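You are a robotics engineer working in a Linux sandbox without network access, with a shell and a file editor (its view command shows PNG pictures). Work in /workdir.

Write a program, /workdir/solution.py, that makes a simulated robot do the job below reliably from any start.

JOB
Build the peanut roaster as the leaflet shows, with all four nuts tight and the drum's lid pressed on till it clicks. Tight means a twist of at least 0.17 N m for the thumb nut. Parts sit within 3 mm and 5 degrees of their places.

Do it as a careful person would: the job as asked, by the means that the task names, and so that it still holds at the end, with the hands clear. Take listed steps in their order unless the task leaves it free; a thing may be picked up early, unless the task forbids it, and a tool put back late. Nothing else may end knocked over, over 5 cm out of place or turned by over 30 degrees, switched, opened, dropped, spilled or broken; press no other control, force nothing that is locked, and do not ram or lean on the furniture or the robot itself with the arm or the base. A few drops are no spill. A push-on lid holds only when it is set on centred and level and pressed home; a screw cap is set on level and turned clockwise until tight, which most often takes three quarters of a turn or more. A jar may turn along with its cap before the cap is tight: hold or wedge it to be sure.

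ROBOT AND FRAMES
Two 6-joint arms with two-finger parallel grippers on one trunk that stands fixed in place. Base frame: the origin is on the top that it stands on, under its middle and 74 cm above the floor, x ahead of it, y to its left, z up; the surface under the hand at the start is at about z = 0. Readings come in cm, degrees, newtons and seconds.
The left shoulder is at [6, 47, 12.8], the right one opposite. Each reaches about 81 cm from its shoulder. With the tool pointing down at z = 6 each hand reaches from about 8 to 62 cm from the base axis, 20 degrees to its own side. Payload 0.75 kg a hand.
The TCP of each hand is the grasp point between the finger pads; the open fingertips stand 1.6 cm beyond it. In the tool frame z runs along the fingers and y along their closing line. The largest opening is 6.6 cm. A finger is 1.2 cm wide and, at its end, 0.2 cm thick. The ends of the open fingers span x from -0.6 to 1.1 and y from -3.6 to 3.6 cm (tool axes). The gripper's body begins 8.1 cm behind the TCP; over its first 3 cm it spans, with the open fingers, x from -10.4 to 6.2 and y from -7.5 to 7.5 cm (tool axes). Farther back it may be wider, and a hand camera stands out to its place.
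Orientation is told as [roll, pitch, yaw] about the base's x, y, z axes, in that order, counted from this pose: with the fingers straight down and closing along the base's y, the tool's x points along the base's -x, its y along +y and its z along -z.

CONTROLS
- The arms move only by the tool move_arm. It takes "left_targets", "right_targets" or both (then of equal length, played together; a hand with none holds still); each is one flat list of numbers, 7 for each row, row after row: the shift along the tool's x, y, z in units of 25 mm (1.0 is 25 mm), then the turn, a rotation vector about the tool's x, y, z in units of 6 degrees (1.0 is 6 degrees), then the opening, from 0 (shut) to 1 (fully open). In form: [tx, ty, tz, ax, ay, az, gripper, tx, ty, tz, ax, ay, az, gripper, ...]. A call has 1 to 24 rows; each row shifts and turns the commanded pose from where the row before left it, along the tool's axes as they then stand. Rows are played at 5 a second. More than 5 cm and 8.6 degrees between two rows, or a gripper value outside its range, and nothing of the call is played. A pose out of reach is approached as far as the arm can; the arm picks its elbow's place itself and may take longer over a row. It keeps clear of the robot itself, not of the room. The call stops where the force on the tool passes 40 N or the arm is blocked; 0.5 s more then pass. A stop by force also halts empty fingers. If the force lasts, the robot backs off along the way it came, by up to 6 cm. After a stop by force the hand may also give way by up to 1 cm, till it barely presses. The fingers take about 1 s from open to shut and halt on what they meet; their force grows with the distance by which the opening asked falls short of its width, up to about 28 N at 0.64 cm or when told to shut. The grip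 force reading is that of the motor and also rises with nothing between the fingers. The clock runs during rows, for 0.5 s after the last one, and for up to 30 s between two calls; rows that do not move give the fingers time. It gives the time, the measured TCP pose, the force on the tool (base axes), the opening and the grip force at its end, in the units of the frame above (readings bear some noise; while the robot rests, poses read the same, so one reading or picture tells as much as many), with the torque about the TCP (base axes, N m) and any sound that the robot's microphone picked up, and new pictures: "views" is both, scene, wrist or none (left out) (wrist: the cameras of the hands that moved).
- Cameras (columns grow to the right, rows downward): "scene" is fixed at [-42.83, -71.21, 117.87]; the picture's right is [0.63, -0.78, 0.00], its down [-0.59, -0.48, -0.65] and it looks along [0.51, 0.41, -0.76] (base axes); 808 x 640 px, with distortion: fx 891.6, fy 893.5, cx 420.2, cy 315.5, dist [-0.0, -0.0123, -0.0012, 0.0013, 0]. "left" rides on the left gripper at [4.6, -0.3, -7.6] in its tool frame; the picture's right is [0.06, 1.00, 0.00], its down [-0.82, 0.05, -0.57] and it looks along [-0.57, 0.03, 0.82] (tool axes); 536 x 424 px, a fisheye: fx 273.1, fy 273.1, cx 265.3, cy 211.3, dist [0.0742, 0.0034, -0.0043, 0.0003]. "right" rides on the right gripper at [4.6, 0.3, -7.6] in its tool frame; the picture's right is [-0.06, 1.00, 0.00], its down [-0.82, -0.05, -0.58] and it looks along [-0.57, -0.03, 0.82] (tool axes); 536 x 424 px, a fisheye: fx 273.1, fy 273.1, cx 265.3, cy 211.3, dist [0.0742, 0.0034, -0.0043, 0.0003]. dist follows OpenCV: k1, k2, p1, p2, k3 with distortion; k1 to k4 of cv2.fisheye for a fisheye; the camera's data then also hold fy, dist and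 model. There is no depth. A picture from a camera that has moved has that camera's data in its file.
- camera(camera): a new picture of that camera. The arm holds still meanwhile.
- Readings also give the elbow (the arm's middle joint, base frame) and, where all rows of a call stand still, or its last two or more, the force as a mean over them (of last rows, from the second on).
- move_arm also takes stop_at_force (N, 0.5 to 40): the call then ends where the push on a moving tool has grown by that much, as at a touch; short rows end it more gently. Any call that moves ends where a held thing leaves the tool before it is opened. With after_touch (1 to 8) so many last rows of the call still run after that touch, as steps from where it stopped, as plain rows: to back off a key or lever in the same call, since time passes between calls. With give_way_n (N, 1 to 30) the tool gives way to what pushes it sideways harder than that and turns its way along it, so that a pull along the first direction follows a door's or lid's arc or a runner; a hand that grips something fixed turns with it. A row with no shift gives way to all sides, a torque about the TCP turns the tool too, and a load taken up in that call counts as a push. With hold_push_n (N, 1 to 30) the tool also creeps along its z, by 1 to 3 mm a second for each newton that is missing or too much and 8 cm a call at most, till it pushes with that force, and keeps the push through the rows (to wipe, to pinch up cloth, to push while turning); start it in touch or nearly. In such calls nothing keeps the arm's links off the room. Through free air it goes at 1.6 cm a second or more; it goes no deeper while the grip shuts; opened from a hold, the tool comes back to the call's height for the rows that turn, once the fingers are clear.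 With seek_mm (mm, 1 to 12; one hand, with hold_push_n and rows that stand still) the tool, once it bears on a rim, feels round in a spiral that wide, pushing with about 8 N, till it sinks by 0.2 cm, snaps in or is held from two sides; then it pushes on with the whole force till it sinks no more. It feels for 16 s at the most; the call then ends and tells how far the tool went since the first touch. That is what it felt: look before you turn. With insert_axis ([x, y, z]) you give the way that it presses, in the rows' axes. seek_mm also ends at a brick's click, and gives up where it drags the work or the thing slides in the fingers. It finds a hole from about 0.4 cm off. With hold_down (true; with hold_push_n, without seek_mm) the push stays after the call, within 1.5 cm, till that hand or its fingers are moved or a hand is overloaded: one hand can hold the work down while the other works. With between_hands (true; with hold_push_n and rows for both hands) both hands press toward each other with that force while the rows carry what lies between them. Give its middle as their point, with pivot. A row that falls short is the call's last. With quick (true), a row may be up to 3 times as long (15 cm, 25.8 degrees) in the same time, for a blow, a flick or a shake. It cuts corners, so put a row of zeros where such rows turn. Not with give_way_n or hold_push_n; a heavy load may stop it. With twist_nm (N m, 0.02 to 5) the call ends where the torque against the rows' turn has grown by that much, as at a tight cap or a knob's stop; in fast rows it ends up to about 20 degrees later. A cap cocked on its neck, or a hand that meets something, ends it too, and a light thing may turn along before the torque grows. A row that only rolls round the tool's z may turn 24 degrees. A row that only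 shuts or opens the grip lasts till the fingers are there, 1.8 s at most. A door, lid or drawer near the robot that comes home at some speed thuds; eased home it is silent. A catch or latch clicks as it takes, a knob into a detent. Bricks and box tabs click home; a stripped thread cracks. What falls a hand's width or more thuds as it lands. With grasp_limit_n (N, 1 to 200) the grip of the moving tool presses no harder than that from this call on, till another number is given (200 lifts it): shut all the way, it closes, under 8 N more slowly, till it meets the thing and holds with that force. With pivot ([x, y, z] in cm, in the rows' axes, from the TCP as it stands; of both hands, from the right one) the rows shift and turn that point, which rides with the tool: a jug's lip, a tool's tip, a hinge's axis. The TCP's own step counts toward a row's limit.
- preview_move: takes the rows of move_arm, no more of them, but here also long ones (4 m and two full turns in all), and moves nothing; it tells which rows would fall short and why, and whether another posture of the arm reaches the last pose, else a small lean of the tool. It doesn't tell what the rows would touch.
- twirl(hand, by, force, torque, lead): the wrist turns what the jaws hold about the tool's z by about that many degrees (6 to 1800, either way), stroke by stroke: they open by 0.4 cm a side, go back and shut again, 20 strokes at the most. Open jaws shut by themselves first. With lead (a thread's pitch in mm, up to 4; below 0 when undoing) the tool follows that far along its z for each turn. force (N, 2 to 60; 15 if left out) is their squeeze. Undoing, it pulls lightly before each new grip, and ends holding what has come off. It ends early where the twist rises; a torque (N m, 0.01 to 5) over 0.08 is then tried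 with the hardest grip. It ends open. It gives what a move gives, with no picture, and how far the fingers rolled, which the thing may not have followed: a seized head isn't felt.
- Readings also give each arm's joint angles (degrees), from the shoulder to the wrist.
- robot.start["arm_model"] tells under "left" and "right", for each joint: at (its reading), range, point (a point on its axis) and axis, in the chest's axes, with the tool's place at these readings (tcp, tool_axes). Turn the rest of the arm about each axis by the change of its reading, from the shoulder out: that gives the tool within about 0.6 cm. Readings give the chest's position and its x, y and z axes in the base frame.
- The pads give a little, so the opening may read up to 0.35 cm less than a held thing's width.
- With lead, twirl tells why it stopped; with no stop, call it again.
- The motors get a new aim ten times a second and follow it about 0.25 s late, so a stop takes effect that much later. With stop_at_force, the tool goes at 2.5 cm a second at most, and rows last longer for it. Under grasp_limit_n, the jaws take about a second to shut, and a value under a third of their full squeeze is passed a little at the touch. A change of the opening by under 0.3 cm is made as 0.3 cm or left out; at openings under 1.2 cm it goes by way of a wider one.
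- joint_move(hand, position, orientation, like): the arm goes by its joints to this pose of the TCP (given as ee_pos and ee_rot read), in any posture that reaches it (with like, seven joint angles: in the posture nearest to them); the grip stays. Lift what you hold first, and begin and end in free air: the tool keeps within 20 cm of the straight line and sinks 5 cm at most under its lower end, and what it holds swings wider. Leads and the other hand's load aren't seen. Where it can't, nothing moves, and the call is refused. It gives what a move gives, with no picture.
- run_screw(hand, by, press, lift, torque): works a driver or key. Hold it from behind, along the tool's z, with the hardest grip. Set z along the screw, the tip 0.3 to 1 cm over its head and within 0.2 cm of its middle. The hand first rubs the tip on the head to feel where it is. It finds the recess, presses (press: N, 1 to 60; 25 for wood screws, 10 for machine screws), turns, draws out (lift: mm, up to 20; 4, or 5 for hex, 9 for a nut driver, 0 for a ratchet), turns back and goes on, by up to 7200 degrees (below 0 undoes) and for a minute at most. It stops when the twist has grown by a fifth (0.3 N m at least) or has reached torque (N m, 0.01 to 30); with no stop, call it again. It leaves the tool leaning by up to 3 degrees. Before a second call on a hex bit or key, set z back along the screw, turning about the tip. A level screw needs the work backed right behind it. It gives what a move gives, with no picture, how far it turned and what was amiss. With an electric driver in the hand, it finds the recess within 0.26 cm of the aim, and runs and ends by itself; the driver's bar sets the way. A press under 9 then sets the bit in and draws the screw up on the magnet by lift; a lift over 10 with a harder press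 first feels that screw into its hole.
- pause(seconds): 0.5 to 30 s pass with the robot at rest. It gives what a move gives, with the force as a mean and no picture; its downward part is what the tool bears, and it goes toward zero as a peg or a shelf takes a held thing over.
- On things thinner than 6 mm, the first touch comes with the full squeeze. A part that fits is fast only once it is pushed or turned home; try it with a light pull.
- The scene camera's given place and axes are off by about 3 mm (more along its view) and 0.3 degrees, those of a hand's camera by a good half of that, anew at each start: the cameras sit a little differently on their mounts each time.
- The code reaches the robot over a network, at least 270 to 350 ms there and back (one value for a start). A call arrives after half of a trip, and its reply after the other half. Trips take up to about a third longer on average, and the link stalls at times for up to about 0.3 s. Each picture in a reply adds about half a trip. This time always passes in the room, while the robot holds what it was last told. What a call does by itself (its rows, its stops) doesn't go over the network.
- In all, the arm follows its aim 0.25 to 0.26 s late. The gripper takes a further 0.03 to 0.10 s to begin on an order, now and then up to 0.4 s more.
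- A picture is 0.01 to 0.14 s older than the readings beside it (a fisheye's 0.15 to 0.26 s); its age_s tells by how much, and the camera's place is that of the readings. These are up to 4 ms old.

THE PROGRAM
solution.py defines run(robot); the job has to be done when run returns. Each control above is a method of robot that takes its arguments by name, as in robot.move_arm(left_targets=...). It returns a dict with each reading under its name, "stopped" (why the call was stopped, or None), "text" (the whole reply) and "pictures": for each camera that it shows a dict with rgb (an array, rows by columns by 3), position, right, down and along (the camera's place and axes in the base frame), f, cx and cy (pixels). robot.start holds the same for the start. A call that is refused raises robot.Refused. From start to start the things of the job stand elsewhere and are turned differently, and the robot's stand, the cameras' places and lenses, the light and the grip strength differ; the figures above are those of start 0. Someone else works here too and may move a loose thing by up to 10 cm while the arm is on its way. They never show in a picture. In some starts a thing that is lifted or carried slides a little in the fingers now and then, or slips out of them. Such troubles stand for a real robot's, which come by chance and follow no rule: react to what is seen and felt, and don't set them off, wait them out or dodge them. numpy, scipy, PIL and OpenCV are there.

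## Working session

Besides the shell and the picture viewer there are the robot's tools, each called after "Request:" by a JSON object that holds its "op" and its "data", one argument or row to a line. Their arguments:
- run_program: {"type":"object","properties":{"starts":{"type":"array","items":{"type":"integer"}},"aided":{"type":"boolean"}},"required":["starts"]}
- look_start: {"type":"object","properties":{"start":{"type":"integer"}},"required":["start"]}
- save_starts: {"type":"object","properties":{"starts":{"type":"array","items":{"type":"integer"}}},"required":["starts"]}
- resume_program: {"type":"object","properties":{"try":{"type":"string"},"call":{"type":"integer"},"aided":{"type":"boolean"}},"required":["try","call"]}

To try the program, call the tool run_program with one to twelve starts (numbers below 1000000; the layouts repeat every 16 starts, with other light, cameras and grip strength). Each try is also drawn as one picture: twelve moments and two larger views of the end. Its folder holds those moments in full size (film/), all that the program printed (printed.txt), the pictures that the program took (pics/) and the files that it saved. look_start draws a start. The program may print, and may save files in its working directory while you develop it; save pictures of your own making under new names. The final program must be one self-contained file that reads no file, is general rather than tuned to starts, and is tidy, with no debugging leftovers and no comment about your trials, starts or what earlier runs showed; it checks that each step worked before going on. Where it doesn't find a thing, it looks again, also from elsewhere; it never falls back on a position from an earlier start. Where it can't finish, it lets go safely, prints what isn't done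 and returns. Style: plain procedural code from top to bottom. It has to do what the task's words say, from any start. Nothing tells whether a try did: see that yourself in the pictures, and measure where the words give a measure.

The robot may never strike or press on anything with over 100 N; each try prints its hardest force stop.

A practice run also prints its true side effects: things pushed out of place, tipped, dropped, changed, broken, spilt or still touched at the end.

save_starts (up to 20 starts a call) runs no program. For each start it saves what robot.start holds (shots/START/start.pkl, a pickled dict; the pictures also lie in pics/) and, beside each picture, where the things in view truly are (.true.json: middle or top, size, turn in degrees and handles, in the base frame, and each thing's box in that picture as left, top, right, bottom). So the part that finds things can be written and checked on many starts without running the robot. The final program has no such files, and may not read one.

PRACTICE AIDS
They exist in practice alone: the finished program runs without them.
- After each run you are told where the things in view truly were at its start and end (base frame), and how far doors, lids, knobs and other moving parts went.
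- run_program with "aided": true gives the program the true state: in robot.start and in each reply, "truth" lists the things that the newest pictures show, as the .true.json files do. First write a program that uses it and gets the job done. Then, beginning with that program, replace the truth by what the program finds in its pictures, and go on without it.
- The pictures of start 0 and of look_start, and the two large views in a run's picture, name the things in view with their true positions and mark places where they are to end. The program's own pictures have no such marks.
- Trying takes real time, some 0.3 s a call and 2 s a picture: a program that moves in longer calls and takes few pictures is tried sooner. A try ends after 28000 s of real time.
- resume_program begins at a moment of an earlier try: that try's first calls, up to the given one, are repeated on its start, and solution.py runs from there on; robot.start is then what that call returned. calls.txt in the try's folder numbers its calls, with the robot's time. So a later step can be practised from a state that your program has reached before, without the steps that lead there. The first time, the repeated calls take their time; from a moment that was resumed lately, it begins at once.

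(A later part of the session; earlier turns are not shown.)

```bash
cd /workdir && cat src/h_plan.py
```

```text
# ---------------------------------------------------------------- room and routes

PARK = np.array([10.0, -15, 105, 0, 90, 0])


def other_hand(hand):
    return HANDS[1 - HANDS.index(hand)]


def body_of(thing):
    return body(SHAPES[thing["kind"]], thing["pose"])


def middle_of(thing):
    return apply(thing["pose"], SHAPES[thing["kind"]]["middle"])


def known_but(*things):
    return [thing for thing in WORLD["things"] if not thing.get("lost") and not any(thing is other for other in things)]


def arm_bodies(hand, q):
    """The arm at these joint readings, with what it holds."""
    arm = ARMS[hand]
    tool = true_tool(arm["errors"], hand, q)
    bodies = hand_bodies(tool, max(arm["opening"], arm["held"]["width"] if arm["held"] else 0)) + link_bodies(hand, q)
    return bodies + ([body(SHAPES[arm["held"]["part"]["kind"]], tool @ arm["held"]["grip"])] if arm["held"] else [])


def surroundings(*leave_out):
    """Everything but the arms, what they hold and the things to leave out."""
    leave_out += tuple(arm["held"]["part"] for arm in ARMS.values() if arm["held"])
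    fixed = [(TABLE, np.eye(4)), (BACK_WALL, np.eye(4)), (POLE, np.eye(4)), (WALL, shift(y=WORLD["wall"]))]
    fixed += [(ARM_FOOT, shift(*SHOULDERS[hand][:2])) for hand in HANDS]
    return [body(*item) for item in fixed] + [body_of(thing) for thing in known_but(*leave_out)]


def obstacles_for(hand):
    return surroundings() + arm_bodies(other_hand(hand), read_joints(other_hand(hand)))


def strain(hand, tools):
    """How awkward these tool poses are for the arm; endless where it cannot take them."""
    q, lean = joints_to(hand, tools), np.arccos(np.clip(-tools[..., 2, 2], -1, 1))
    near_limits = np.exp((JOINT_LOW - q) / 7) + np.exp((q - JOINT_HIGH) / 7)
    cost = lean ** 2 + near_limits @ [1, 1, 2, 1, 2, 1] + (q[..., 3] / 120) ** 2 + (q[..., 5] / 300) ** 2
    return np.where(within_reach(hand, q), cost + np.exp(-np.abs(wall_room(hand, q))), np.inf)


def lifted(hand, q, height):
    """Joint readings that have the tool so much higher, nearer to the shoulder or farther from it where that is needed."""
    tool = true_tool(ARMS[hand]["errors"], hand, q)
    inward = unit((SHOULDERS[hand] - tool[:3, 3]) * [1, 1, 0])
    pulls = sorted(np.arange(-np.ceil(1.5 * height), 1.5 * height), key=abs)
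    higher = joints_to(hand, np.array([shift(*(height * UP + pull * inward)) @ tool for pull in pulls]))
    return next(iter(higher[within_reach(hand, higher) & (np.abs(higher - q).max(axis=1) < 70)]), q)


def is_clear(hand, corners, obstacles, margin, end_margins):
    """Whether the way through the corners keeps its distance, which may be less near its ends."""
    steps = [corners[0]] + short_rows(hand, corners[0], corners[1:], stride=max(1.5, margin), turn=8)
    rooms = wall_room(hand, np.array(steps))
    if rooms.min() < min(rooms[0], 0.1) - 0.1:
        return False
    places = np.array([tool_at(hand, q)[:3, 3] for q in steps])
    gone = np.r_[0, np.cumsum(norm(np.diff(places, axis=0), axis=1))]
    needs = np.minimum(margin, np.minimum(0.6 * end_margins[0] + 0.15 * gone, 0.6 * end_margins[1] + 0.15 * (gone[-1] - gone)))
    order = np.argsort(np.arange(len(steps)) % 4, kind="stable")
    return all(clearance(arm_bodies(hand, steps[i]), obstacles, needs[i]) >= needs[i] for i in order)


def route(hand, goal):
    """Corners of a free way for the arm to the joint readings goal; after a bump it keeps farther off."""
    start, obstacles, bumps = read_joints(hand), obstacles_for(hand), WORLD["bumps"]
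    leaving, arriving = (clearance(arm_bodies(hand, q), obstacles, 3) for q in (start, goal))
    chance = np.random.default_rng(bumps)
    for margin in (3.0 + min(bumps, 4), 1.5, 0.8) if arriving > 0 else ():
        ways = [[]] + [[lifted(hand, start, a), lifted(hand, goal, b)] for a, b in ((4, 4), (8, 8), (4, 12), (12, 4), (14, 14), (22, 22))]
        for _ in range(12 if margin > 1 else 90):
            ends = [lifted(hand, q, chance.uniform(3, 14)) if chance.random() < 0.7 else drawn_back(hand, q, chance.uniform(3, 10)) for q in (start, goal)]
            middle = (start + goal + PARK * SIGNS[hand] * 2) / 4 + chance.normal(size=6) * [15, 12, 12, 20, 20, 20]
            middles = [middle] if chance.random() < 0.5 else [np.r_[middle[:3], end[3], middle[4], end[5]] for end in ends]
            ways.append([ends[0], *np.clip(middles, JOINT_LOW + 3, JOINT_HIGH - 3), ends[1]])
        for way in ways:
            if is_clear(hand, [start] + way + [goal], obstacles, margin, (leaving if leaving > 0 else 2 * leaving - 0.3, arriving)):
                return way + [goal]
    raise Trouble("no free way for the %s arm" % hand)


def drawn_back(hand, q, distance):
    """Joint readings that have the tool drawn back along its fingers, where the arm can do that."""
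    back = joints_to(hand, true_tool(ARMS[hand]["errors"], hand, q) @ shift(z=-distance))
    return back if within_reach(hand, back) and np.abs(back - q).max() < 70 else q


# ---------------------------------------------------------------- grasps

LIFT = 5.0
ENTRY = {"pan": 0.3, "bar": 0.6, "long": 5.2, "short": 5.2, "bridge": 2.0, "nut": 0.6, "bearing": 2.25, "drum": 1.6, "lid": 0.75}


def pinches(points, closing, width, depths, cost=0.0, tilts=range(-180, 180, 15), final=True, middle=0.35):
    """Grasps that close along one direction at these points of a part, with the tips so deep beyond them.

    Only with a final one is the part set into its seat.
    """
    closing, found = np.array(closing, float), []
    down = -UP if closing[2] == 0 else np.array([0.0, 1.0, 0.0])
    for point in points:
        for way in (closing, -closing):
            upright = pose(point, np.c_[np.cross(way, down), way, down])
            found += [{"frame": upright @ spin(y=tilt) @ shift(-middle, 0, depth - 1.5), "width": width, "final": final, "shallow": depths[0] < 0.25,
                       "cost": cost + 0.03 * point[0] ** 2 + 1.5 * (depths[0] - depth) + 0.5 * np.radians(tilt if final else 0) ** 2}
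                      for tilt in tilts for depth in depths]
    return found


def all_grasps():
    x_axis, y_axis, z_axis = np.eye(3)
    around = [spin(z=yaw)[:3, 0] for yaw in range(0, 180, 15)]
    leaning, along = range(-60, 61, 10), (0, -1.8, 1.8, -3.4, 3.4)
    grasps = {
        "bar": pinches([(x, 0, 1.2) for x in along], y_axis, 0.8, (0.7, 0.35, -0.05))
        + pinches([(x, 0, 1.0) for x in along], z_axis, 2.0, (0.2, 0), final=False)
        + pinches([(x, 0, 1.21) for x in (-4.45, 4.45)], z_axis, 1.58, (0.2, 0), final=False),
        "pan": pinches([(x, y, 1.3) for x in (0, -3.2, 3.2) for y in (-4.25, 4.25)], y_axis, 0.3, (0.65,), tilts=leaning)
        + pinches([(x, 0, 1.3) for x in (-7.1, 7.1)], x_axis, 0.3, (0.65,), tilts=leaning),
        "bridge": pinches([(0, 0, 2.9)], y_axis, 1.36, (1.0,)) + pinches([(0, 0, 4.4)], x_axis, 4.14, (0.9, 0.4), 0.2)
        + pinches([(x, 0, 0.38) for x in (-3.6, 3.6)], y_axis, 2.0, (0.22,), 1.0, final=False)
        + pinches([(x, 0, 0.38) for x in (-3.6, 3.6)], z_axis, 0.75, (0.6,), 1.0, final=False),
        "bearing": pinches([(0, 0, 0.65)], y_axis, 2.2, (0.4,), tilts=range(-120, 121, 15))
        + pinches([(0, 0, 1.6)], x_axis, 2.2, (0.8, 0.3), 1.0, final=False)
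        + pinches([(-1.1, 0, 1.8), (1.1, 0, 1.8)], y_axis, 2.2, (0.5,), 1.0, final=False),
        "nut": [grasp for way in around for grasp in pinches([(0, 0, 1.0)], way, 2.4, (0.45,), tilts=[0], middle=0.3)
                + pinches([(0, 0, 0.95)], way, 2.4, (0.4,), 12, (-20, -10, 10, 20))
                + pinches([(0, 0, 0.95)], way, 2.4, (0.4,), 0.2, [tilt for tilt in range(-180, 180, 10) if tilt], False)]
        + pinches([(0, 0, 0.75)], z_axis, 1.5, (0.55,), 0.5, final=False),
        "lid": [grasp for way in around for grasp in pinches([(0, 0, 1.95)], way, 1.4, (0.6,), tilts=leaning)
                + pinches([(0, 0, 0.6)], way, 4.62, (0.3,), 1.0, range(-180, 180, 15), False)],
        "drum": [grasp for way in around for grasp in pinches([(0, 0, 5.15)], way, 4.06, (0.7, 0.3), abs(way[1]), range(-90, 91, 10))]}
    for kind, places, end in (("long", along, 7.2), ("short", (0, -1.5, 1.5, -3, 3), 4.3)):
        grasps[kind] = (pinches([(x, 0, 4.0) for x in places], y_axis, 0.3, (1.1,))
                        + pinches([(x, 0, 1.1) for x in places[::2] + places[3:4]], y_axis, 0.3, (1.1,), 0.3, range(-180, 180, 30), False)
                        + pinches([(x, 0, z) for x in (-end, end) for z in (1.1, 4.0)], y_axis, 0.3, (1.1,), 0.3, range(-180, 180, 30), False)
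                        + pinches([(x, 0, 2.55) for x in places + (-0.8 * end, 0.8 * end)], z_axis, 5.1, (0.03,), 0, (-180, -165, -15, 0, 15, 165), False))
    return {kind: [grasp for grasp in choices if fits_round(kind, grasp["frame"], grasp["width"] + 1.4)] for kind, choices in grasps.items()}


def fits_round(kind, tool, opening):
    """Whether the open hand, at this pose in a part's frame, is clear of the part."""
    return clearance(hand_bodies(tool, min(opening, OPEN)), [body(SHAPES[kind], np.eye(4))], 0.06) > 0.05


GRASPS = all_grasps()


def grasp_costs(hand, frame, grasps):
    """What it costs the hand to hold a part at this pose by each of the grasps, and to lift it."""
    low = frame @ np.array([grasp["frame"] for grasp in grasps])
    high = shift(z=LIFT) @ low
    smooth = np.abs(joints_to(hand, high) - joints_to(hand, low)).max(axis=1) < 30
    return np.where(smooth & (low[:, 2, 2] < -0.15), (strain(hand, low) + strain(hand, high)) / 2, np.inf)


def grasp_room(hand, kind, frame, grasp, obstacles, spare_widths):
    """The cost of the hand's nearness to other things in this grasp, the best opening of its fingers and their way out."""
    tool, best = frame @ grasp["frame"], (np.inf, None, None)
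    links = link_bodies(hand, joints_to(hand, tool))
    for spare in spare_widths:
        opening, touch = min(grasp["width"] + spare, OPEN), 0
        least = clearance(hand_bodies(tool, opening), obstacles, 0.3)
        if least <= 0.06:
            least, touch = clearance(hand_bodies(shift(z=0.25) @ tool, opening), obstacles, 0.3), 2
        closing = hand_bodies(shift(z=0.125 * touch) @ tool, grasp["width"] + 0.2)
        if least <= 0.06 or not fits_round(kind, grasp["frame"], opening) or clearance(closing, obstacles, 0.05) <= 0:
            continue
        aboves = [clearance(hand_bodies(shift(z=rise) @ tool, opening) + links, obstacles, 1.0) for rise in (0.8, 2.5, LIFT)]
        above, touch = min(aboves), touch + 6 * (aboves[-1] < 0.8)
        for way, bother in ((UP, 0), (-tool[:3, 2], 0.3)) if above > 0.1 else ():
            tools = np.array([shift(*distance * way) @ tool for distance in (0.8, 1.6, 3, 4.5)])
            if all(fits_round(kind, each, opening) for each in inv(frame) @ tools) and (way is UP or np.isfinite(strain(hand, tools)).all() and
                                                                                        all(clearance(hand_bodies(each, opening), obstacles, 0.1) >= 0.1 for each in tools)):
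                best = min(best, (touch + bother + 0.03 / least + 0.4 / above + 0.8 / spare - 0.9, opening, way), key=lambda option: option[0])
                break
        if best[0] < 0.3:
            break
    return best


def cheapest(costs, extra_cost, best=np.inf, slack=0.05):
    """About the least sum, if under best, of a known cost and an extra one that is dear to work out, and its place in costs."""
    where = None
    for flat in np.argsort(costs, axis=None):
        at = np.unravel_index(flat, costs.shape)
        if costs[at] >= best - slack:
            break
        total = costs[at] + extra_cost(*at)
        if total < best:
            best, where = total, at
    return best, where


def remembered(function):
    known = {}
    return lambda *key: known[key] if key in known else known.setdefault(key, function(*key))


def picks_of(part, frame):
    """For each hand, the grasps by which it might take the part at this pose (None: by which it holds it), their costs and a check of their room."""
    kind, obstacles = part["kind"], surroundings(part)

    def picks(hand):
        if frame is None:
            held = ARMS[hand]["held"]
            return [dict(held, frame=inv(held["grip"]))], np.zeros(1), lambda number: (0.0, None, None)
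        grasps = GRASPS[kind]
        costs, tools = grasp_costs(hand, frame, grasps) + [grasp["cost"] for grasp in grasps], frame @ np.array([grasp["frame"] for grasp in grasps])
        for missed in part.get("misses", []):
            costs += 1.5 * (norm((tools - missed)[:, :3] * [1, 1, 1, 0.2], axis=(1, 2)) < 0.7)
        return grasps, costs, remembered(lambda number: grasp_room(hand, kind, frame, grasps[number], obstacles, (2.2, 1.4, 0.8, 0.45)))

    return {hand: picks(hand) for hand in HANDS if frame is not None or ARMS[hand]["held"]}


def places_of(hand, part, grasps, targets, final):
    """The costs of setting the part down at each target by each grasp, and a check of their room."""
    obstacles = surroundings(part)
    costs = np.array([grasp_costs(hand, target, grasps) for target in targets])
    if final:
        tools = shift(z=ENTRY[part["kind"]]) @ np.array(targets)[:, None] @ np.array([grasp["frame"] for grasp in grasps])
        elbows = np.array([joints_to(hand, row)[:, 2] for row in tools])
        rolls = np.array([[angle_between(target[:3, 2], UP)] for target in targets])
        costs = 2 * costs + np.exp((52 - elbows) / 14) + 20 * (1 + tools[..., 2, 2]) ** 2 + 0.05 * rolls + 2 * (rolls > 5)
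        costs += np.where([grasp["final"] for grasp in grasps], 0, np.inf)
    return costs, remembered(lambda t, g: grasp_room(hand, part["kind"], targets[t], grasps[g], obstacles, (1.4, 0.8)))


def plan_direct(part, picks, targets, final):
    """The best way for one hand to take the part, by one of the picks, to one of the targets."""
    best = {"cost": np.inf}
    for hand, (grasps, pick_costs, pick_room) in picks.items():
        if np.isfinite(pick_costs).any():
            own_turns = [spin(z=-heading(grasp["frame"][:3, 1]) * (part["kind"] in ROUND)) for grasp in grasps]
            costs, place_room = places_of(hand, part, [dict(grasp, frame=turn @ grasp["frame"]) for grasp, turn in zip(grasps, own_turns)], targets, final)
            cost, at = cheapest(costs + pick_costs, lambda t, g: pick_room(g)[0] + (place_room(t, g)[0] if pick_room(g)[0] < np.inf else 0), best["cost"], 0.15)
            if at:
                best = {"cost": cost, "hand": hand, "grasp": grasps[at[1]], "opening": pick_room(at[1])[1], "way in": pick_room(at[1])[2],
                        "target": targets[at[0]] @ own_turns[at[1]], "number": at[0], "release": place_room(*at)[1], "way out": place_room(*at)[2], "final": final}
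    return best


def free_spots(part, count):
    """Places on the bare table, within reach of both arms, where there is room for the part and the fingers."""
    obstacles, radius = surroundings(part)[1:], SHAPES[part["kind"]]["radius"]
    probe = make_shape([lathe([(radius, 0.2), (radius, 3)], sides=12)], spacing=1)
    worth = {}
    for place in FLOOR[20:100:3, 96:178:3].reshape(-1, 3):
        reach = max(norm((place - SHOULDERS[hand])[:2]) for hand in HANDS)
        room = clearance([body(probe, pose(place))], obstacles, 4.5)
        if room > 1 - 0.4 * max(radius - 3, 0):
            worth[tuple(place)] = room - 0.4 * max(reach - 52, 0) - 0.3 * max(15 - place[0], 0) - 0.02 * reach
    found = []
    for place in sorted(worth, key=worth.get, reverse=True):
        if len(found) < count and all(norm(np.subtract(place, other)) > 4 for other in found):
            found.append(place)
    return found


def stops_at(part, place, rest):
    """The poses, turned all round, in which the part has room to lie so at this place."""
    stops, obstacles = [resting(part["kind"], spin(z=yaw) @ rest, place, 0) for yaw in range(0, 360, 30)], surroundings(part)[1:]
    return [stop for stop in stops if clearance([body(SHAPES[part["kind"]], stop)], obstacles, 0.6) >= 0.6]


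# How a part may be set down for a while, the better ways first; from the first so many it falls upright.
STOPOVERS = {"nut": (3, [spin(x=tilt) for tilt in (0, 20, -20, 42, -42, 90, -90, 180)]),
             "lid": (5, [spin(x=tilt) for tilt in (0, 25, -25, 50, -50, 135, -135)]),
             "bridge": (3, [spin(x=tilt) for tilt in (0, 12, -12, 86, -86)]), "pan": (1, [np.eye(4)]),
             "bearing": (3, [spin(x=tilt) for tilt in (0, 15, -15, 90, -90)] + [spin(y=90), spin(y=-90), spin(x=180)])}


def plan_stopover(part, picks, targets):
    """The best way to set the part down where it can be taken to its targets, or else where it lies more as it should."""
    kind, best, places = part["kind"], {"cost": np.inf}, free_spots(part, 3)
    upright, rests = STOPOVERS[kind]
    better = [stop for place in places[:1] for rest in rests[:upright] for stop in stops_at(part, place, rest)]
    for number, rest in enumerate(rests):
        for place in places:
            stops = stops_at(part, place, rest)
            for _ in range(min(len(stops), 1 if number < upright and kind in ROUND else 4)):
                plan = plan_direct(part, picks, stops, False)
                if plan["cost"] >= best["cost"]:
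                    break
                stop = stops.pop(plan["number"])
                settled = resting(kind, spin(z=heading(stop[:3, 0])), place, 0) if number < upright else stop
                next_picks = picks_of(part, settled)
                onward = plan_direct(part, next_picks, targets, True)["cost"]
                if onward > 12 and number >= upright and better:
                    onward = min(onward, 12 + plan_direct(part, next_picks, better, False)["cost"])
                plan["cost"] += min(onward, 40 + number) + 0.5 * (number > 0)
                best = min(best, plan, key=lambda plan: plan["cost"])
                if onward < 16:
                    break
        if best["cost"] < 24:
            break
    return best


MEETINGS = np.array([pose(place, turn) for place in ((17, 0, 16), (22, 0, 24), (30, 0, 26)) for turn in Rotation.random(1500, random_state=0).as_matrix()])


def plan_meeting(kind, giver, given, taken):
    """The best pose in the air for a part that the giver holds by one grasp and the other hand is to take by another."""
    taker, obstacles = other_hand(giver), surroundings()
    hands = hand_bodies(given["frame"], given["width"] + 1.5)
    room = min(clearance(hand_bodies(taken["frame"] @ shift(z=-back), min(taken["width"] + spare, OPEN)), hands, 1.5)
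               for back, spare in ((0, 0), (0, 2), (2.5, 2), (5, OPEN)))
    if room < 0.5:
        return np.inf, None
    frames = MEETINGS @ shift(*-SHAPES[kind]["middle"])
    tools = {giver: frames @ given["frame"], taker: frames @ taken["frame"]}
    costs = sum(strain(hand, tools[hand] @ shift(z=-back)) for hand in HANDS for back in (0, 6)) / 4 + 0.06 * (MEETINGS[:, 2, 3] - 16)

    def crowding(number):
        arms = [hand_bodies(tools[hand][number], 2) + link_bodies(hand, joints_to(hand, tools[hand][number])) for hand in HANDS]
        around = arms[0] + arms[1] + [body(SHAPES[kind], frames[number])] + [each for hand in HANDS for each in hand_bodies(tools[hand][number] @ shift(z=-6), OPEN)]
        free = min(clearance(around, obstacles, 2), clearance(arms[0][2:], arms[1][3:], 2), clearance(arms[0][3:], arms[1], 2))
        return 0 if free >= 2 else np.inf

    cost, at = cheapest(costs, crowding, 4.5)
    return (cost + 2 / room, frames[at]) if at else (np.inf, None)


def plan_handover(part, picks, targets):
    """The best way to pass the part through the air to the hand that sets it down, or failing that just to the other hand."""
    kind, best = part["kind"], {"cost": np.inf}
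    for giver, (grasps, pick_costs, pick_room) in picks.items():
        choices = GRASPS[kind]
        costs, place_room = places_of(other_hand(giver), part, choices, targets, True)
        take_costs = np.minimum(costs.min(axis=0), [30 if grasp["final"] else 40 for grasp in choices]) + [grasp["cost"] for grasp in choices]
        apart = np.array([not grasp["shallow"] for grasp in choices])
        for back, least in ((-1, min(3, SHAPES[kind]["radius"] - 2.5)), (10, 14)):
            given, taken = ([apply(grasp["frame"], [0, 0, -back]) for grasp in each] for each in (grasps, choices))
            apart = apart & (norm(np.array(given)[:, None] - taken, axis=2) > least)
        meeting = remembered(lambda g, t: plan_meeting(kind, giver, grasps[g], choices[t]))

        def extra_cost(g, t):
            cost = pick_room(g)[0]
            cost += place_room(costs[:, t].argmin(), t)[0] if cost < np.inf and costs[:, t].min() < 30 else 0
            return cost + meeting(g, t)[0] - 1.5 if cost < np.inf else cost

        cost, at = cheapest(np.where(apart, pick_costs[:, None] + take_costs, np.inf), extra_cost, best["cost"], 1.0)
        if at:
            best = {"cost": cost, "hand": giver, "grasp": grasps[at[0]], "opening": pick_room(at[0])[1], "way in": pick_room(at[0])[2],
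                    "meeting": meeting(*at)[1], "taken": choices[at[1]]}
    return best


def holder_of(part):
    return next((hand for hand in HANDS if ARMS[hand]["held"] and ARMS[hand]["held"]["part"] is part), None)


def plan_for(part, targets, detours=True):
    """The next leg of the part's way to one of the targets."""
    kind, holder = part["kind"], holder_of(part)
    picks = picks_of(part, None if holder else part["pose"])
    plan = plan_direct(part, picks, targets, True)
    plan["cost"] += 5 * ARMS[holder]["held"]["failures"] if holder else 0
    planners = [plan_stopover] if kind in STOPOVERS else [] if kind == "drum" else [plan_handover]
    for planner in planners if detours and plan["cost"] > 12 else ():
        detour = planner(part, picks, targets)
        plan = min(plan, dict(detour, cost=detour["cost"] + 6), key=lambda plan: plan["cost"])
    return plan


def loose_parts(kind):
    return [thing for thing in known_but() if thing["kind"] == kind and "seat" not in thing]


def easiest(parts, targets):
    """The part that is best taken next, and the plan for it."""
    best, chosen = {"cost": np.inf}, None
    for detours in (False, True):
        for part in sorted(parts, key=lambda part: norm(part["pose"][:3, 3] - targets[0][:3, 3])):
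            plan = plan_for(part, targets, detours)
            plan["cost"] += 2 * len(part.get("misses", []))
            if plan["cost"] < best["cost"]:
                best, chosen = plan, part
            if best["cost"] < 12:
                return chosen, best
    return chosen, best


def pick_cost(part, frame):
    """About the least that it costs to take the part at this pose."""
    best = np.inf
    for _, costs, room in picks_of(part, frame).values():
        best = cheapest(costs, lambda number: room(number)[0], best, 1.0)[0]
    return best


def plan_drag(part):
    """The hand, the tool pose at which its shut fingers press on a part that cannot be taken, and the shift that frees it best."""
    shape, obstacles, middle = SHAPES[part["kind"]], surroundings(part), middle_of(part)
    steps = np.arange(-4, 4.1, 0.4)
    columns = middle + np.stack(np.meshgrid(steps, steps, np.arange(5, -3, -0.1), indexing="ij"), axis=-1).reshape(-1, 80, 3)
    inside = (depth_outside(shape, apply(inv(part["pose"]), columns.reshape(-1, 3))) < 0).reshape(-1, 80)
    tops = sorted((column[hits.argmax()] for column, hits in zip(columns, inside) if hits.any()), key=lambda top: norm((top - middle)[:2]))
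    stuck = min(clearance([body(shape, shift(z=0.25) @ part["pose"])], obstacles, 0.05), 0.05)
    shifts = [spin(z=way)[:3, 0] * distance for distance in (2.5, 5) for way in range(0, 360, 30)]
    shifts = [each for each in shifts if all(clearance([body(shape, shift(*(share * each + 0.25 * UP)) @ part["pose"])], obstacles, 0.05) >= stuck - 0.03
                                             for share in (0.25, 0.5, 0.75, 1))]
    shifts.sort(key=lambda each: min(pick_cost(part, shift(*each) @ part["pose"]), 20) + 0.3 * norm((middle + each - [16, 0, 0])[:2]))
    for each in shifts:
        for top in tops[:120:3]:
            for hand in HANDS:
                turns = [spin(*lean * np.cross(unit((top - SHOULDERS[hand]) * [1, 1, 0]), UP)) @ spin(z=yaw) for lean in (0, 25) for yaw in range(0, 360, 30)]
                tools = np.array([shift(*top) @ turn @ pose(turn=DOWN) @ shift(-0.4, 0, -1.5) for turn in turns])
                costs = sum(strain(hand, shift(*aside) @ tools) for aside in (0 * UP, LIFT * UP, each))

                def crowding(number):
                    hands = [hand_bodies(shift(*(share * each + 0.4 * UP)) @ tools[number], 0) for share in (0, 0.5, 1)]
                    free = min(clearance(hands[0], [body_of(part)], 0.1), *(clearance(bodies, obstacles, 0.1) for bodies in hands))
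                    return 0 if free >= 0.1 else np.inf

                _, at = cheapest(costs, crowding)
                if at:
                    return hand, tools[at], each
    raise Trouble("the %s lies where it cannot be taken" % part["kind"])


def seats_in_order():
    """For each step of the leaflet, the kind of part and its pose on the base."""
    ends, posts = (POST_X, -POST_X), [(x, y) for x in (POST_X, -POST_X) for y in (POST_Y, -POST_Y)]
    return ([("pan", shift(z=1))] + [("bar", shift(x, 0, 1.98) @ spin(z=90)) for x in (4.8, 1.6, -1.6, -4.8)]
            + [("long", shift(0, y, 1)) for y in (POST_Y, -POST_Y)] + [("short", shift(x, 0, 1) @ spin(z=90)) for x in ends[::-1]]
            + [("bridge", shift(x, 0, 6.2) @ spin(z=90)) for x in ends[::-1]] + [("nut", shift(x, y, 7.6)) for x, y in posts]
            + [("bearing", shift(x, 0, 9.97) @ spin(z=90)) for x in ends] + [("drum", shift(z=11.3)), ("lid", shift(z=16.45))])


def targets_for(kind, seat):
    """The poses in which a part of this kind may be set into the seat; the drum may be rolled upright afterwards."""
    if kind == "drum":
        return [seat @ spin(x=roll) for roll in sorted(range(-60, 61, 15), key=abs)]
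    return [seat @ spin(z=yaw) for yaw in range(0, 360, 15 if kind in ROUND else 180)]
```

```bash
cd /workdir && cat src/e_move.py src/c_kin.py src/b_models.py
```

```text
# ---------------------------------------------------------------- moving and looking

OPEN = 6.6
ROW_UNITS = np.array([2.5, 2.5, 2.5, 6.0, 6.0, 6.0])
JOINT_AXES = (2, 1, 1, 2, 1, 2)
LINK_WEIGHTS = ((1, 0.8, 20.0), (3, 0.7, 18.0), (5, 0.9, 9.0))
JOINT_GIVE = np.array([0.0, 0.014, 0.011, 0.07, 0.07, 0.0])
JOINT_DRAG = np.array([0.07, 0.3, 0.3, 0.15, 0.2, 0.2])
SIGNS = {"left": np.array([-1, 1, 1, -1, 1, -1]), "right": np.ones(6)}

ROBOT = {"heard": ""}
ARMS = {}
WORLD = {"things": [], "edge": 57.0, "wall": 59.5, "bumps": 0}


class Trouble(Exception):
    """A step did not work."""


def connect(robot):
    ROBOT.update(link=robot, reply=robot.start)
    for hand in HANDS:
        tool, lens = read_tool(robot.start, hand), robot.start["pictures"][hand]
        mount = inv(tool) @ camera_pose(lens)
        ARMS[hand] = {"aim": joints_for(hand, tool), "opening": OPEN, "errors": arm_errors(hand, np.zeros(18)),
                      "held": None, "told mount": mount, "mount": mount, "way": np.zeros(6), "lag": np.zeros(6), "astray": False,
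                      "optics": make_view(lens)}


def call(name, **arguments):
    try:
        ROBOT["reply"] = getattr(ROBOT["link"], name)(**arguments)
    except ROBOT["link"].Refused as refusal:
        for hand in HANDS:
            if hand + "_targets" in arguments:
                lose_aim(hand)
        raise Trouble("the robot refused: %s" % refusal) from refusal
    ROBOT["heard"] += "".join(line for line in ROBOT["reply"]["text"].split("\n") if line.startswith("heard"))
    return ROBOT["reply"]


def read_joints(hand):
    return joints_for(hand, read_tool(ROBOT["reply"], hand))


def tool_now(hand):
    return true_tool(ARMS[hand]["errors"], hand, read_joints(hand))


def width_now(hand):
    return ROBOT["reply"][hand + "_grip_width"]


def joints_to(hand, tools):
    return readings_for(ARMS[hand]["errors"], hand, tools)


def aim_view(view):
    """Give the view the camera's pose and the parts of the robot in sight, as they follow from its joint readings."""
    view.update(robot=[], covered={})
    for hand, (q, width) in view["postures"].items():
        tool = true_tool(ARMS[hand]["errors"], hand, q)
        view["robot"] += finger_frames(tool, width)
        if hand == view["hand"]:
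            view.update(tool=tool, camera=tool @ ARMS[hand]["mount"])
        elif view["hand"] is None or norm(tool[:3, 3] - tool_at(view["hand"], view["postures"][view["hand"]][0])[:3, 3]) < 40:
            view["robot"] += [(PALM, tool)] + [link[:2] for link in link_bodies(hand, q) if view["hand"] is None]
    return view


def view_from(hand, picture):
    postures = {each: (read_joints(each), width_now(each)) for each in HANDS}
    if hand:
        postures[hand] = joints_for(hand, camera_pose(picture) @ inv(ARMS[hand]["told mount"])), width_now(hand)
    camera = None if hand else WORLD.get("scene", camera_pose(picture))
    return aim_view(dict(make_view(picture), hand=hand, postures=postures, camera=camera))


def look(hand):
    """A new view from the hand's camera, or with None from the scene camera."""
    return view_from(hand, ROBOT["link"].camera(camera=hand or "scene")["pictures"][hand or "scene"])


def droop(hand, q, way):
    """How far the joints come to rest from their aim, under their load and after turning this way."""
    frames = joint_frames(hand, q)
    load = np.zeros(6)
    for link, weight, reach in LINK_WEIGHTS:
        centre = frames[link][:3, 3] + reach * frames[link][:3, 2]
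        for joint in range(link + 1):
            arm, axis = centre - frames[joint][:3, 3], frames[joint][:3, JOINT_AXES[joint]]
            load[joint] += weight * (arm[0] * axis[1] - arm[1] * axis[0])
    sag = JOINT_GIVE * load
    return sag - (JOINT_DRAG + 0.4 * np.abs(sag)) * way


def short_rows(hand, start, corners, stride=4.6, turn=8.3):
    """Joint poses through the corners that lie no more than a row apart."""
    rows = []
    for corner in corners:
        count = 1
        while True:
            steps = [start + (corner - start) * i / count for i in range(count + 1)]
            tools = [tool_at(hand, q) for q in steps]
            moves = np.array([pose_step(inv(a) @ b) for a, b in zip(tools, tools[1:])])
            excess = max(norm(moves[:, :3], axis=1).max() / stride, norm(moves[:, 3:], axis=1).max() / turn)
            if excess <= 1:
                break
            count = max(count + 1, int(count * excess))
        rows += steps[1:]
        start = corner
    return rows


def drive(paths, stride=4.6, **options):
    """Send each hand in paths through its joint aims; tells whether they all ran without a stop."""
    paths = {hand: short_rows(hand, ARMS[hand]["aim"], corners, stride, min(8.3, 4 * stride)) for hand, corners in paths.items()}
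    count = max(map(len, paths.values()))
    for first in range(0, count, 24):
        targets = {}
        for hand, path in paths.items():
            arm, rows = ARMS[hand], []
            for q in (path + path[-1:] * count)[first:min(first + 24, count)]:
                rows += [*(pose_step(inv(tool_at(hand, arm["aim"])) @ tool_at(hand, q)) / ROW_UNITS), arm["opening"] / OPEN]
                arm["aim"] = q
            targets[hand + "_targets"] = [float(number) for number in rows]
        reply = call("move_arm", views="none", **targets, **options)
        if reply["stopped"] or "out of reach" in reply["text"]:
            for hand in paths:
                lose_aim(hand)
            return False
    return True


def lose_aim(hand):
    """Note that the robot has changed the arm's aim by itself."""
    ARMS[hand].update(aim=read_joints(hand), astray=True, lag=np.zeros(6))


def regain_aim(hand):
    """Set the arm's aim anew, to where it stands in free air."""
    arm, q = ARMS[hand], read_joints(hand)
    aim = q - droop(hand, q, np.zeros(6))
    tool = tool_at(hand, aim)
    try:
        call("joint_move", hand=hand, position=tool[:3, 3].tolist(), like=ROBOT["reply"][hand + "_joint angles"],
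             orientation=Rotation.from_matrix(tool[:3, :3] @ DOWN).as_euler("xyz", degrees=True).tolist())
    except Trouble:
        arm["aim"] = aim
        return
    arm.update(aim=aim, astray=False)


def move(hand, corners, stride=4.6, learnt=True, **options):
    """Take the arm through these joint readings, allowing for its droop and, if learnt, for how it lagged at its last rest."""
    arm, last, aims = ARMS[hand], read_joints(hand), []
    for q in corners:
        arm["way"] = np.where(np.abs(q - last) > 0.1, np.sign(q - last), arm["way"])
        aims.append(q - droop(hand, q, arm["way"]) - learnt * arm["lag"])
        last = q
    return drive({hand: aims}, stride, **options)


def learn_lag(hand, share=1.0):
    """Note how far the arm, at rest in free air, stands from where its droop would have it."""
    arm, q = ARMS[hand], read_joints(hand)
    arm["lag"] = arm["lag"] + share * (q - arm["aim"] - droop(hand, q, arm["way"]) - arm["lag"])


def line(hand, start, end, step=1.5):
    """Joint readings that take the tool straight from one pose to another."""
    change = pose_step(inv(start) @ end)
    count = int(max(norm(change[:3]) / step, norm(change[3:]) / 8)) + 1
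    corners = joints_to(hand, np.array([start @ step_pose(change * (i + 1) / count) for i in range(count)]))
    if not np.all((corners > JOINT_LOW - 8) & (corners < JOINT_HIGH + 3)) or wall_room(hand, corners).min() < -0.5:
        raise Trouble("out of the %s arm's reach" % hand)
    return list(corners)


def set_fingers(hand, opening):
    ARMS[hand]["opening"] = float(np.clip(opening, 0, OPEN))
    return drive({hand: [ARMS[hand]["aim"]]})


# ---------------------------------------------------------------- the arms
# Joint angles are: waist, shoulder, elbow, forearm roll, wrist pitch, wrist roll, with the signs of the right arm.

HANDS = ("left", "right")
SHOULDERS = {"left": np.array([6.0, 47.0, 12.8]), "right": np.array([6.0, -47.0, 12.8])}
UPPER_ARM, FOREARM, HAND, ELBOW_SET = 30.585, 30.0, 19.97, 11.23
JOINT_LOW = np.array([-170.0, -70.0, 26.0, -170.0, 12.0, -170.0])
JOINT_HIGH = np.array([170.0, 67.0, 160.0, 170.0, 122.0, 170.0])
DOWN = np.diag([-1.0, 1.0, -1.0])


def joint_frames(hand, q):
    """The frame after each joint, and last that of the tool."""
    frames = [pose(SHOULDERS[hand]) @ spin(z=q[0])]
    for link in (spin(y=q[1] + ELBOW_SET), shift(z=UPPER_ARM) @ spin(y=q[2] - ELBOW_SET), spin(z=q[3]),
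                 shift(z=FOREARM) @ spin(y=q[4]), spin(z=q[5]), shift(z=HAND)):
        frames.append(frames[-1] @ link)
    return frames


def tool_at(hand, q):
    return joint_frames(hand, q)[-1]


def joints_for(hand, tools):
    """The joint angles for one tool pose or many; the elbow reads straight where a pose is out of reach."""
    wrist = tools[..., :3, 3] - HAND * tools[..., :3, 2] - SHOULDERS[hand]
    x, y, z = wrist[..., 0], wrist[..., 1], wrist[..., 2]
    waist = np.arctan2(y, x)
    bend = np.arccos(np.clip((x * x + y * y + z * z - UPPER_ARM ** 2 - FOREARM ** 2) / (2 * UPPER_ARM * FOREARM), -1, 1))
    lean = np.arctan2(np.hypot(x, y), z) - np.arctan2(FOREARM * np.sin(bend), UPPER_ARM + FOREARM * np.cos(bend))
    forearm = Rotation.from_euler("ZY", np.stack([waist, lean + bend], axis=-1)).as_matrix()
    rest = np.swapaxes(forearm, -1, -2) @ tools[..., :3, :3]
    angles = [waist, lean, bend, np.arctan2(rest[..., 1, 2], rest[..., 0, 2]),
              np.arccos(np.clip(rest[..., 2, 2], -1, 1)), np.arctan2(rest[..., 2, 1], -rest[..., 2, 0])]
    return np.degrees(np.stack(angles, axis=-1)) + [0, -ELBOW_SET, ELBOW_SET, 0, 0, 0]


def wall_room(hand, q):
    """How far the upper arm stays from the wall on the left."""
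    waist, lean = np.radians(q[..., 0:1]), np.radians(q[..., 1:2] + ELBOW_SET)
    x, y, z = UPPER_LINK["corners"].T
    leftward = (x * np.cos(lean) + z * np.sin(lean)) * np.sin(waist) + y * np.cos(waist)
    return WORLD["wall"] - SHOULDERS[hand][1] - leftward.max(axis=-1)


def within_reach(hand, q):
    return np.all((q > JOINT_LOW) & (q < JOINT_HIGH), axis=-1) & (wall_room(hand, q) > 0.3)


def read_tool(reply, hand):
    return pose(reply[hand + "_ee_pos"], Rotation.from_euler("xyz", reply[hand + "_ee_rot"], degrees=True).as_matrix() @ DOWN)


def camera_pose(picture):
    u, _, vt = np.linalg.svd(np.c_[picture["right"], picture["down"], picture["along"]])
    return pose(picture["position"], u @ vt)


def arm_errors(hand, numbers):
    """An arm's errors from 18 numbers: those of its six readings, of its footing and of its gripper's seat."""
    return {"numbers": numbers, "readings": numbers[:6], "gripper": step_pose(numbers[12:]),
            "footing": shift(*SHOULDERS[hand]) @ step_pose(numbers[6:12]) @ shift(*-SHOULDERS[hand])}


def true_tool(errors, hand, q):
    """Where the tool truly is at the joint readings q."""
    return errors["footing"] @ tool_at(hand, q + errors["readings"]) @ errors["gripper"]


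def readings_for(errors, hand, tools):
    """The joint readings at which the tool truly has these poses."""
    return joints_for(hand, inv(errors["footing"]) @ tools @ inv(errors["gripper"])) - errors["readings"]


def finger_frames(tool, opening):
    return [(FINGERS[side], tool @ shift(y=side * opening / 2)) for side in (-1, 1)]


def hand_bodies(tool, opening):
    return [body(*finger) for finger in finger_frames(tool, opening)] + [body(PALM, tool)]


def link_bodies(hand, q):
    frames = joint_frames(hand, q)
    return [body(UPPER_LINK, frames[1]), body(FORE_LINK, frames[3])]


# ---------------------------------------------------------------- the parts
# Each part's frame has its origin under the middle, x along its length and z up.
# The drum's origin is on its axis, with the crank toward +x and the neck up.

POST_X, POST_Y = 8.8, 5.8
RACK_SLOTS = (("long", 6, 12.1), ("long", 6, 8.3), ("short", 7, 4.5), ("short", 7, 0.7))


def base_shape():
    x, y = POST_X, POST_Y
    post = [box(x - 0.88, x + 0.88, y + 0.2, y + 0.88, 1, 6.2), box(x + 0.2, x + 0.88, y - 0.88, y + 0.88, 1, 6.2),
            box(x - 0.88, x - 0.2, y - 0.88, y - 0.2, 1, 6.2), box(x - 0.4, x + 0.88, y - 0.4, y + 0.88, 1, 6.2),
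            lathe([(0.3, 6.2), (0.3, 8.0), (0.2, 8.2)], centre=(x, y), sides=24)]
    ribs = mirrored([box(-4.47, 4.47, 4.52, 4.82, 1, 1.3)], [1]) + mirrored([box(7.37, 7.67, -2.47, 2.47, 1, 1.3)], [0])
    return make_shape([rounded_slab(10.5, 7.5, 1.0, 0.35)] + mirrored(post, [0, 1]) + ribs)


def pan_shape():
    cuts = [-7.25] + [x + side * 0.48 for x in (-4.8, -1.6, 1.6, 4.8) for side in (-1, 1)] + [7.25]
    wall = [box(-7.25, 7.25, 4.11, 4.4, 0.38, 1.38)]
    wall += [box(a, b, 4.11, 4.4, 1.38, 2) for a, b in zip(cuts[::2], cuts[1::2])]
    end = box(6.96, 7.25, -4.11, 4.11, 0.38, 2)
    return make_shape([box(-7.25, 7.25, -4.4, 4.4, 0, 0.38)] + mirrored(wall, [1]) + mirrored([end], [0]))


def bar_shape():
    return make_shape([box(-5, 5, -0.4, 0.4, 0.42, 2), box(-3.9, 3.9, -0.4, 0.4, 0, 0.42)], spacing=0.2)


def panel_shape(half, holes):
    rims = [(circle(0.28, side * 0.15, 1, (2.0 * i - holes + 1, 2.37), 12), np.array([0.0, side, 0.0]))
            for side in (-1, 1) for i in range(holes)]
    return make_shape([box(-half, half, -0.15, 0.15, 0, 5.1)], rims, 0.2)


def bridge_shape():
    prong = extrude([(1.16, 3.77), (2.07, 3.77), (2.07, 6), (1.16, 6)], -0.68, 0.68, 1)
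    rims = [(circle(0.355, z, 2, (x, 0), 16), UP * way) for x in (-POST_Y, POST_Y) for z, way in ((0, -1), (0.75, 1))]
    solids = [box(-6.8, 6.8, -1, 1, 0, 0.75), box(-2.07, 2.07, -0.68, 0.68, 0.75, 3.77)] + mirrored([prong], [0])
    return make_shape(solids, rims, 0.2)


def bearing_shape():
    def prong(width, lo, hi):
        return extrude([(0.555, 0), (width, 0), (width, 2.8), (0.905, 2.8), (0.555, 1.97)], lo, hi, 1)

    prongs = mirrored([prong(1.1, -0.78, 0.78)] + mirrored([prong(1.6, 0.78, 1.1)], [1]), [0])
    return make_shape([box(-0.555, 0.555, -1.1, 1.1, 0, 0.78)] + prongs, spacing=0.12)


def nut_shape():
    rims = [(circle(0.35, 1.5, sides=20), UP), (circle(0.35, 0, sides=20), -UP)]
    return make_shape([lathe([(1.14, 0.45), (1.14, 1.5)], sides=48), lathe([(0.7, 0), (0.7, 0.45)])], rims, 0.12)


def lid_shape():
    knob = lathe([(0.7, 1.07), (0.7, 2.4), (0.55, 2.6)], sides=24)
    return make_shape([lathe([(2.31, 0), (2.31, 1.07)], sides=64), knob], spacing=0.15)


def drum_shape():
    ends = mirrored([lathe([(4.3, 6.13), (4.3, 6.47)], 0, sides=48), lathe([(0.91, 6.47), (0.91, 7.38)], 0, sides=24)], [0])
    handle = lathe([(0.83, 11.6), (0.83, 16.2), (0.58, 16.63), (0.23, 16.8)], 0, (0, -5.41), 24)
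    solids = [lathe([(4.21, -6.13), (4.21, 6.13)], 0, sides=48), lathe([(0.4, -10.6), (0.4, 11.05)], 0, sides=24),
              lathe([(2.03, 3), (2.03, 5.9)], sides=48), box(11.05, 11.6, -0.77, 0.77, -6.3, 0.67), handle]
    return make_shape(solids + ends, [(circle(1.81, 5.9, sides=48), UP)])


def cradle_board_shape():
    pegs = [lathe([(0.28, 1), (0.28, 1.9)], centre=(-11.1, 12.15 - 5.62 * i), sides=8) for i in range(4)]
    forks = [box(x0, x1, y - 0.5, y + 0.5, 1, top) for y in (-5.5, 11.45)
             for x0, x1, top in ((9.0, 9.9, 8.6), (9.9, 11.1, 7.4), (11.1, 12.0, 8.6))]
    return make_shape([box(-15, 15, -15, 15, 0, 1)] + pegs + forks, spacing=0.4)


def rack_board_shape():
    jaws = [(x, 11.2 - 3.8 * i, 0.45, 1.6) for x in (-12.1, -6.5) for i in range(4)]
    jaws += [(x + end * {"long": 6.1, "short": 3.3}[kind], y, 0.2, 2.2) for kind, x, y in RACK_SLOTS for end in (-1, 1)]
    blocks = [box(x - 0.5, x + 0.5, y + side * gap, y + side * (gap + 0.5), 1, top) for x, y, gap, top in jaws for side in (-1, 1)]
    return make_shape([box(-15, 15, -13.45, 13.45, 0, 1)] + blocks, spacing=0.4)


SHAPES = {"base": base_shape(), "pan": pan_shape(), "bar": bar_shape(), "long": panel_shape(8.35, 7),
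          "short": panel_shape(5.35, 4), "bridge": bridge_shape(), "bearing": bearing_shape(),
          "nut": nut_shape(), "lid": lid_shape(), "drum": drum_shape(),
          "cradle": cradle_board_shape(), "rack": rack_board_shape(),
          "leaflet": make_shape([extrude([(0, 0.1), (14.2, 26.2), (14.4, 26.1), (0.2, 0)], -21, 21, 1)], spacing=1)}


# ---------------------------------------------------------------- the gripper and the room

FINGER = [np.array([[x, y, 1.5 - back] for back in (0, 5.6) for x in (0.89 + 0.186 * back, -0.11 - 0.369 * back)
                    for y in (0.104 * back - 0.02, 0.14 + 0.464 * back)]),
          extrude([(-2.2, -4.1), (1.9, -4.1), (2.6, -6), (-2.45, -5.9), (-2.3, -8.1), (2.3, -8.1)], 0.4, 2.9, 1),
          lathe([(0.85, 0.4), (0.85, 2.6)], 1, (2.25, -5.5), 8)]
FINGERS = {side: make_shape([solid * [1, side, 1] for solid in FINGER]) for side in (-1, 1)}
OPEN_BLADES = make_shape(mirrored([FINGER[0] + [0, 3.3, 0]], [1]), spacing=0.12)
OPEN_TIPS = with_edges(OPEN_BLADES, OPEN_BLADES["points"][:, 2] > -3)
PALM = make_shape([box(-2.6, 2.6, -7.5, 7.5, -11.2, -8.1), box(-10.4, -2.6, -2.4, 2.4, -13.5, -8.1),
                   box(2.6, 6.2, -1.6, 1.6, -10.5, -6.8), box(-3.2, 3.2, -3.5, 3.5, -23, -11.2)], spacing=1)
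UPPER_LINK = make_shape([box(-8, -3.5, -3.2, 3.2, 10, 32), box(-3.5, 2.5, -4.5, 4.5, 27, 33)], spacing=2)
FORE_LINK = make_shape([box(-2.5, 2.5, -4, 4, 0, 30)], spacing=2)
ARM_FOOT = make_shape([lathe([(10.8, 0), (10.8, 1.2)], sides=12), lathe([(7.6, 1.2), (7.6, 8)], sides=12),
                       lathe([(6, 8), (6, 16)], sides=12)], spacing=1)
TABLE = make_shape([box(-30, 90, -90, 90, -20, 0)], spacing=200)
WALL = make_shape([box(15, 90, 0, 20, 0, 90)], spacing=200)
BACK_WALL = make_shape([box(73, 90, -90, 90, 0, 90)], spacing=200)
POLE = make_shape([lathe([(6, 0), (6, 70)], sides=8)], spacing=2)
```

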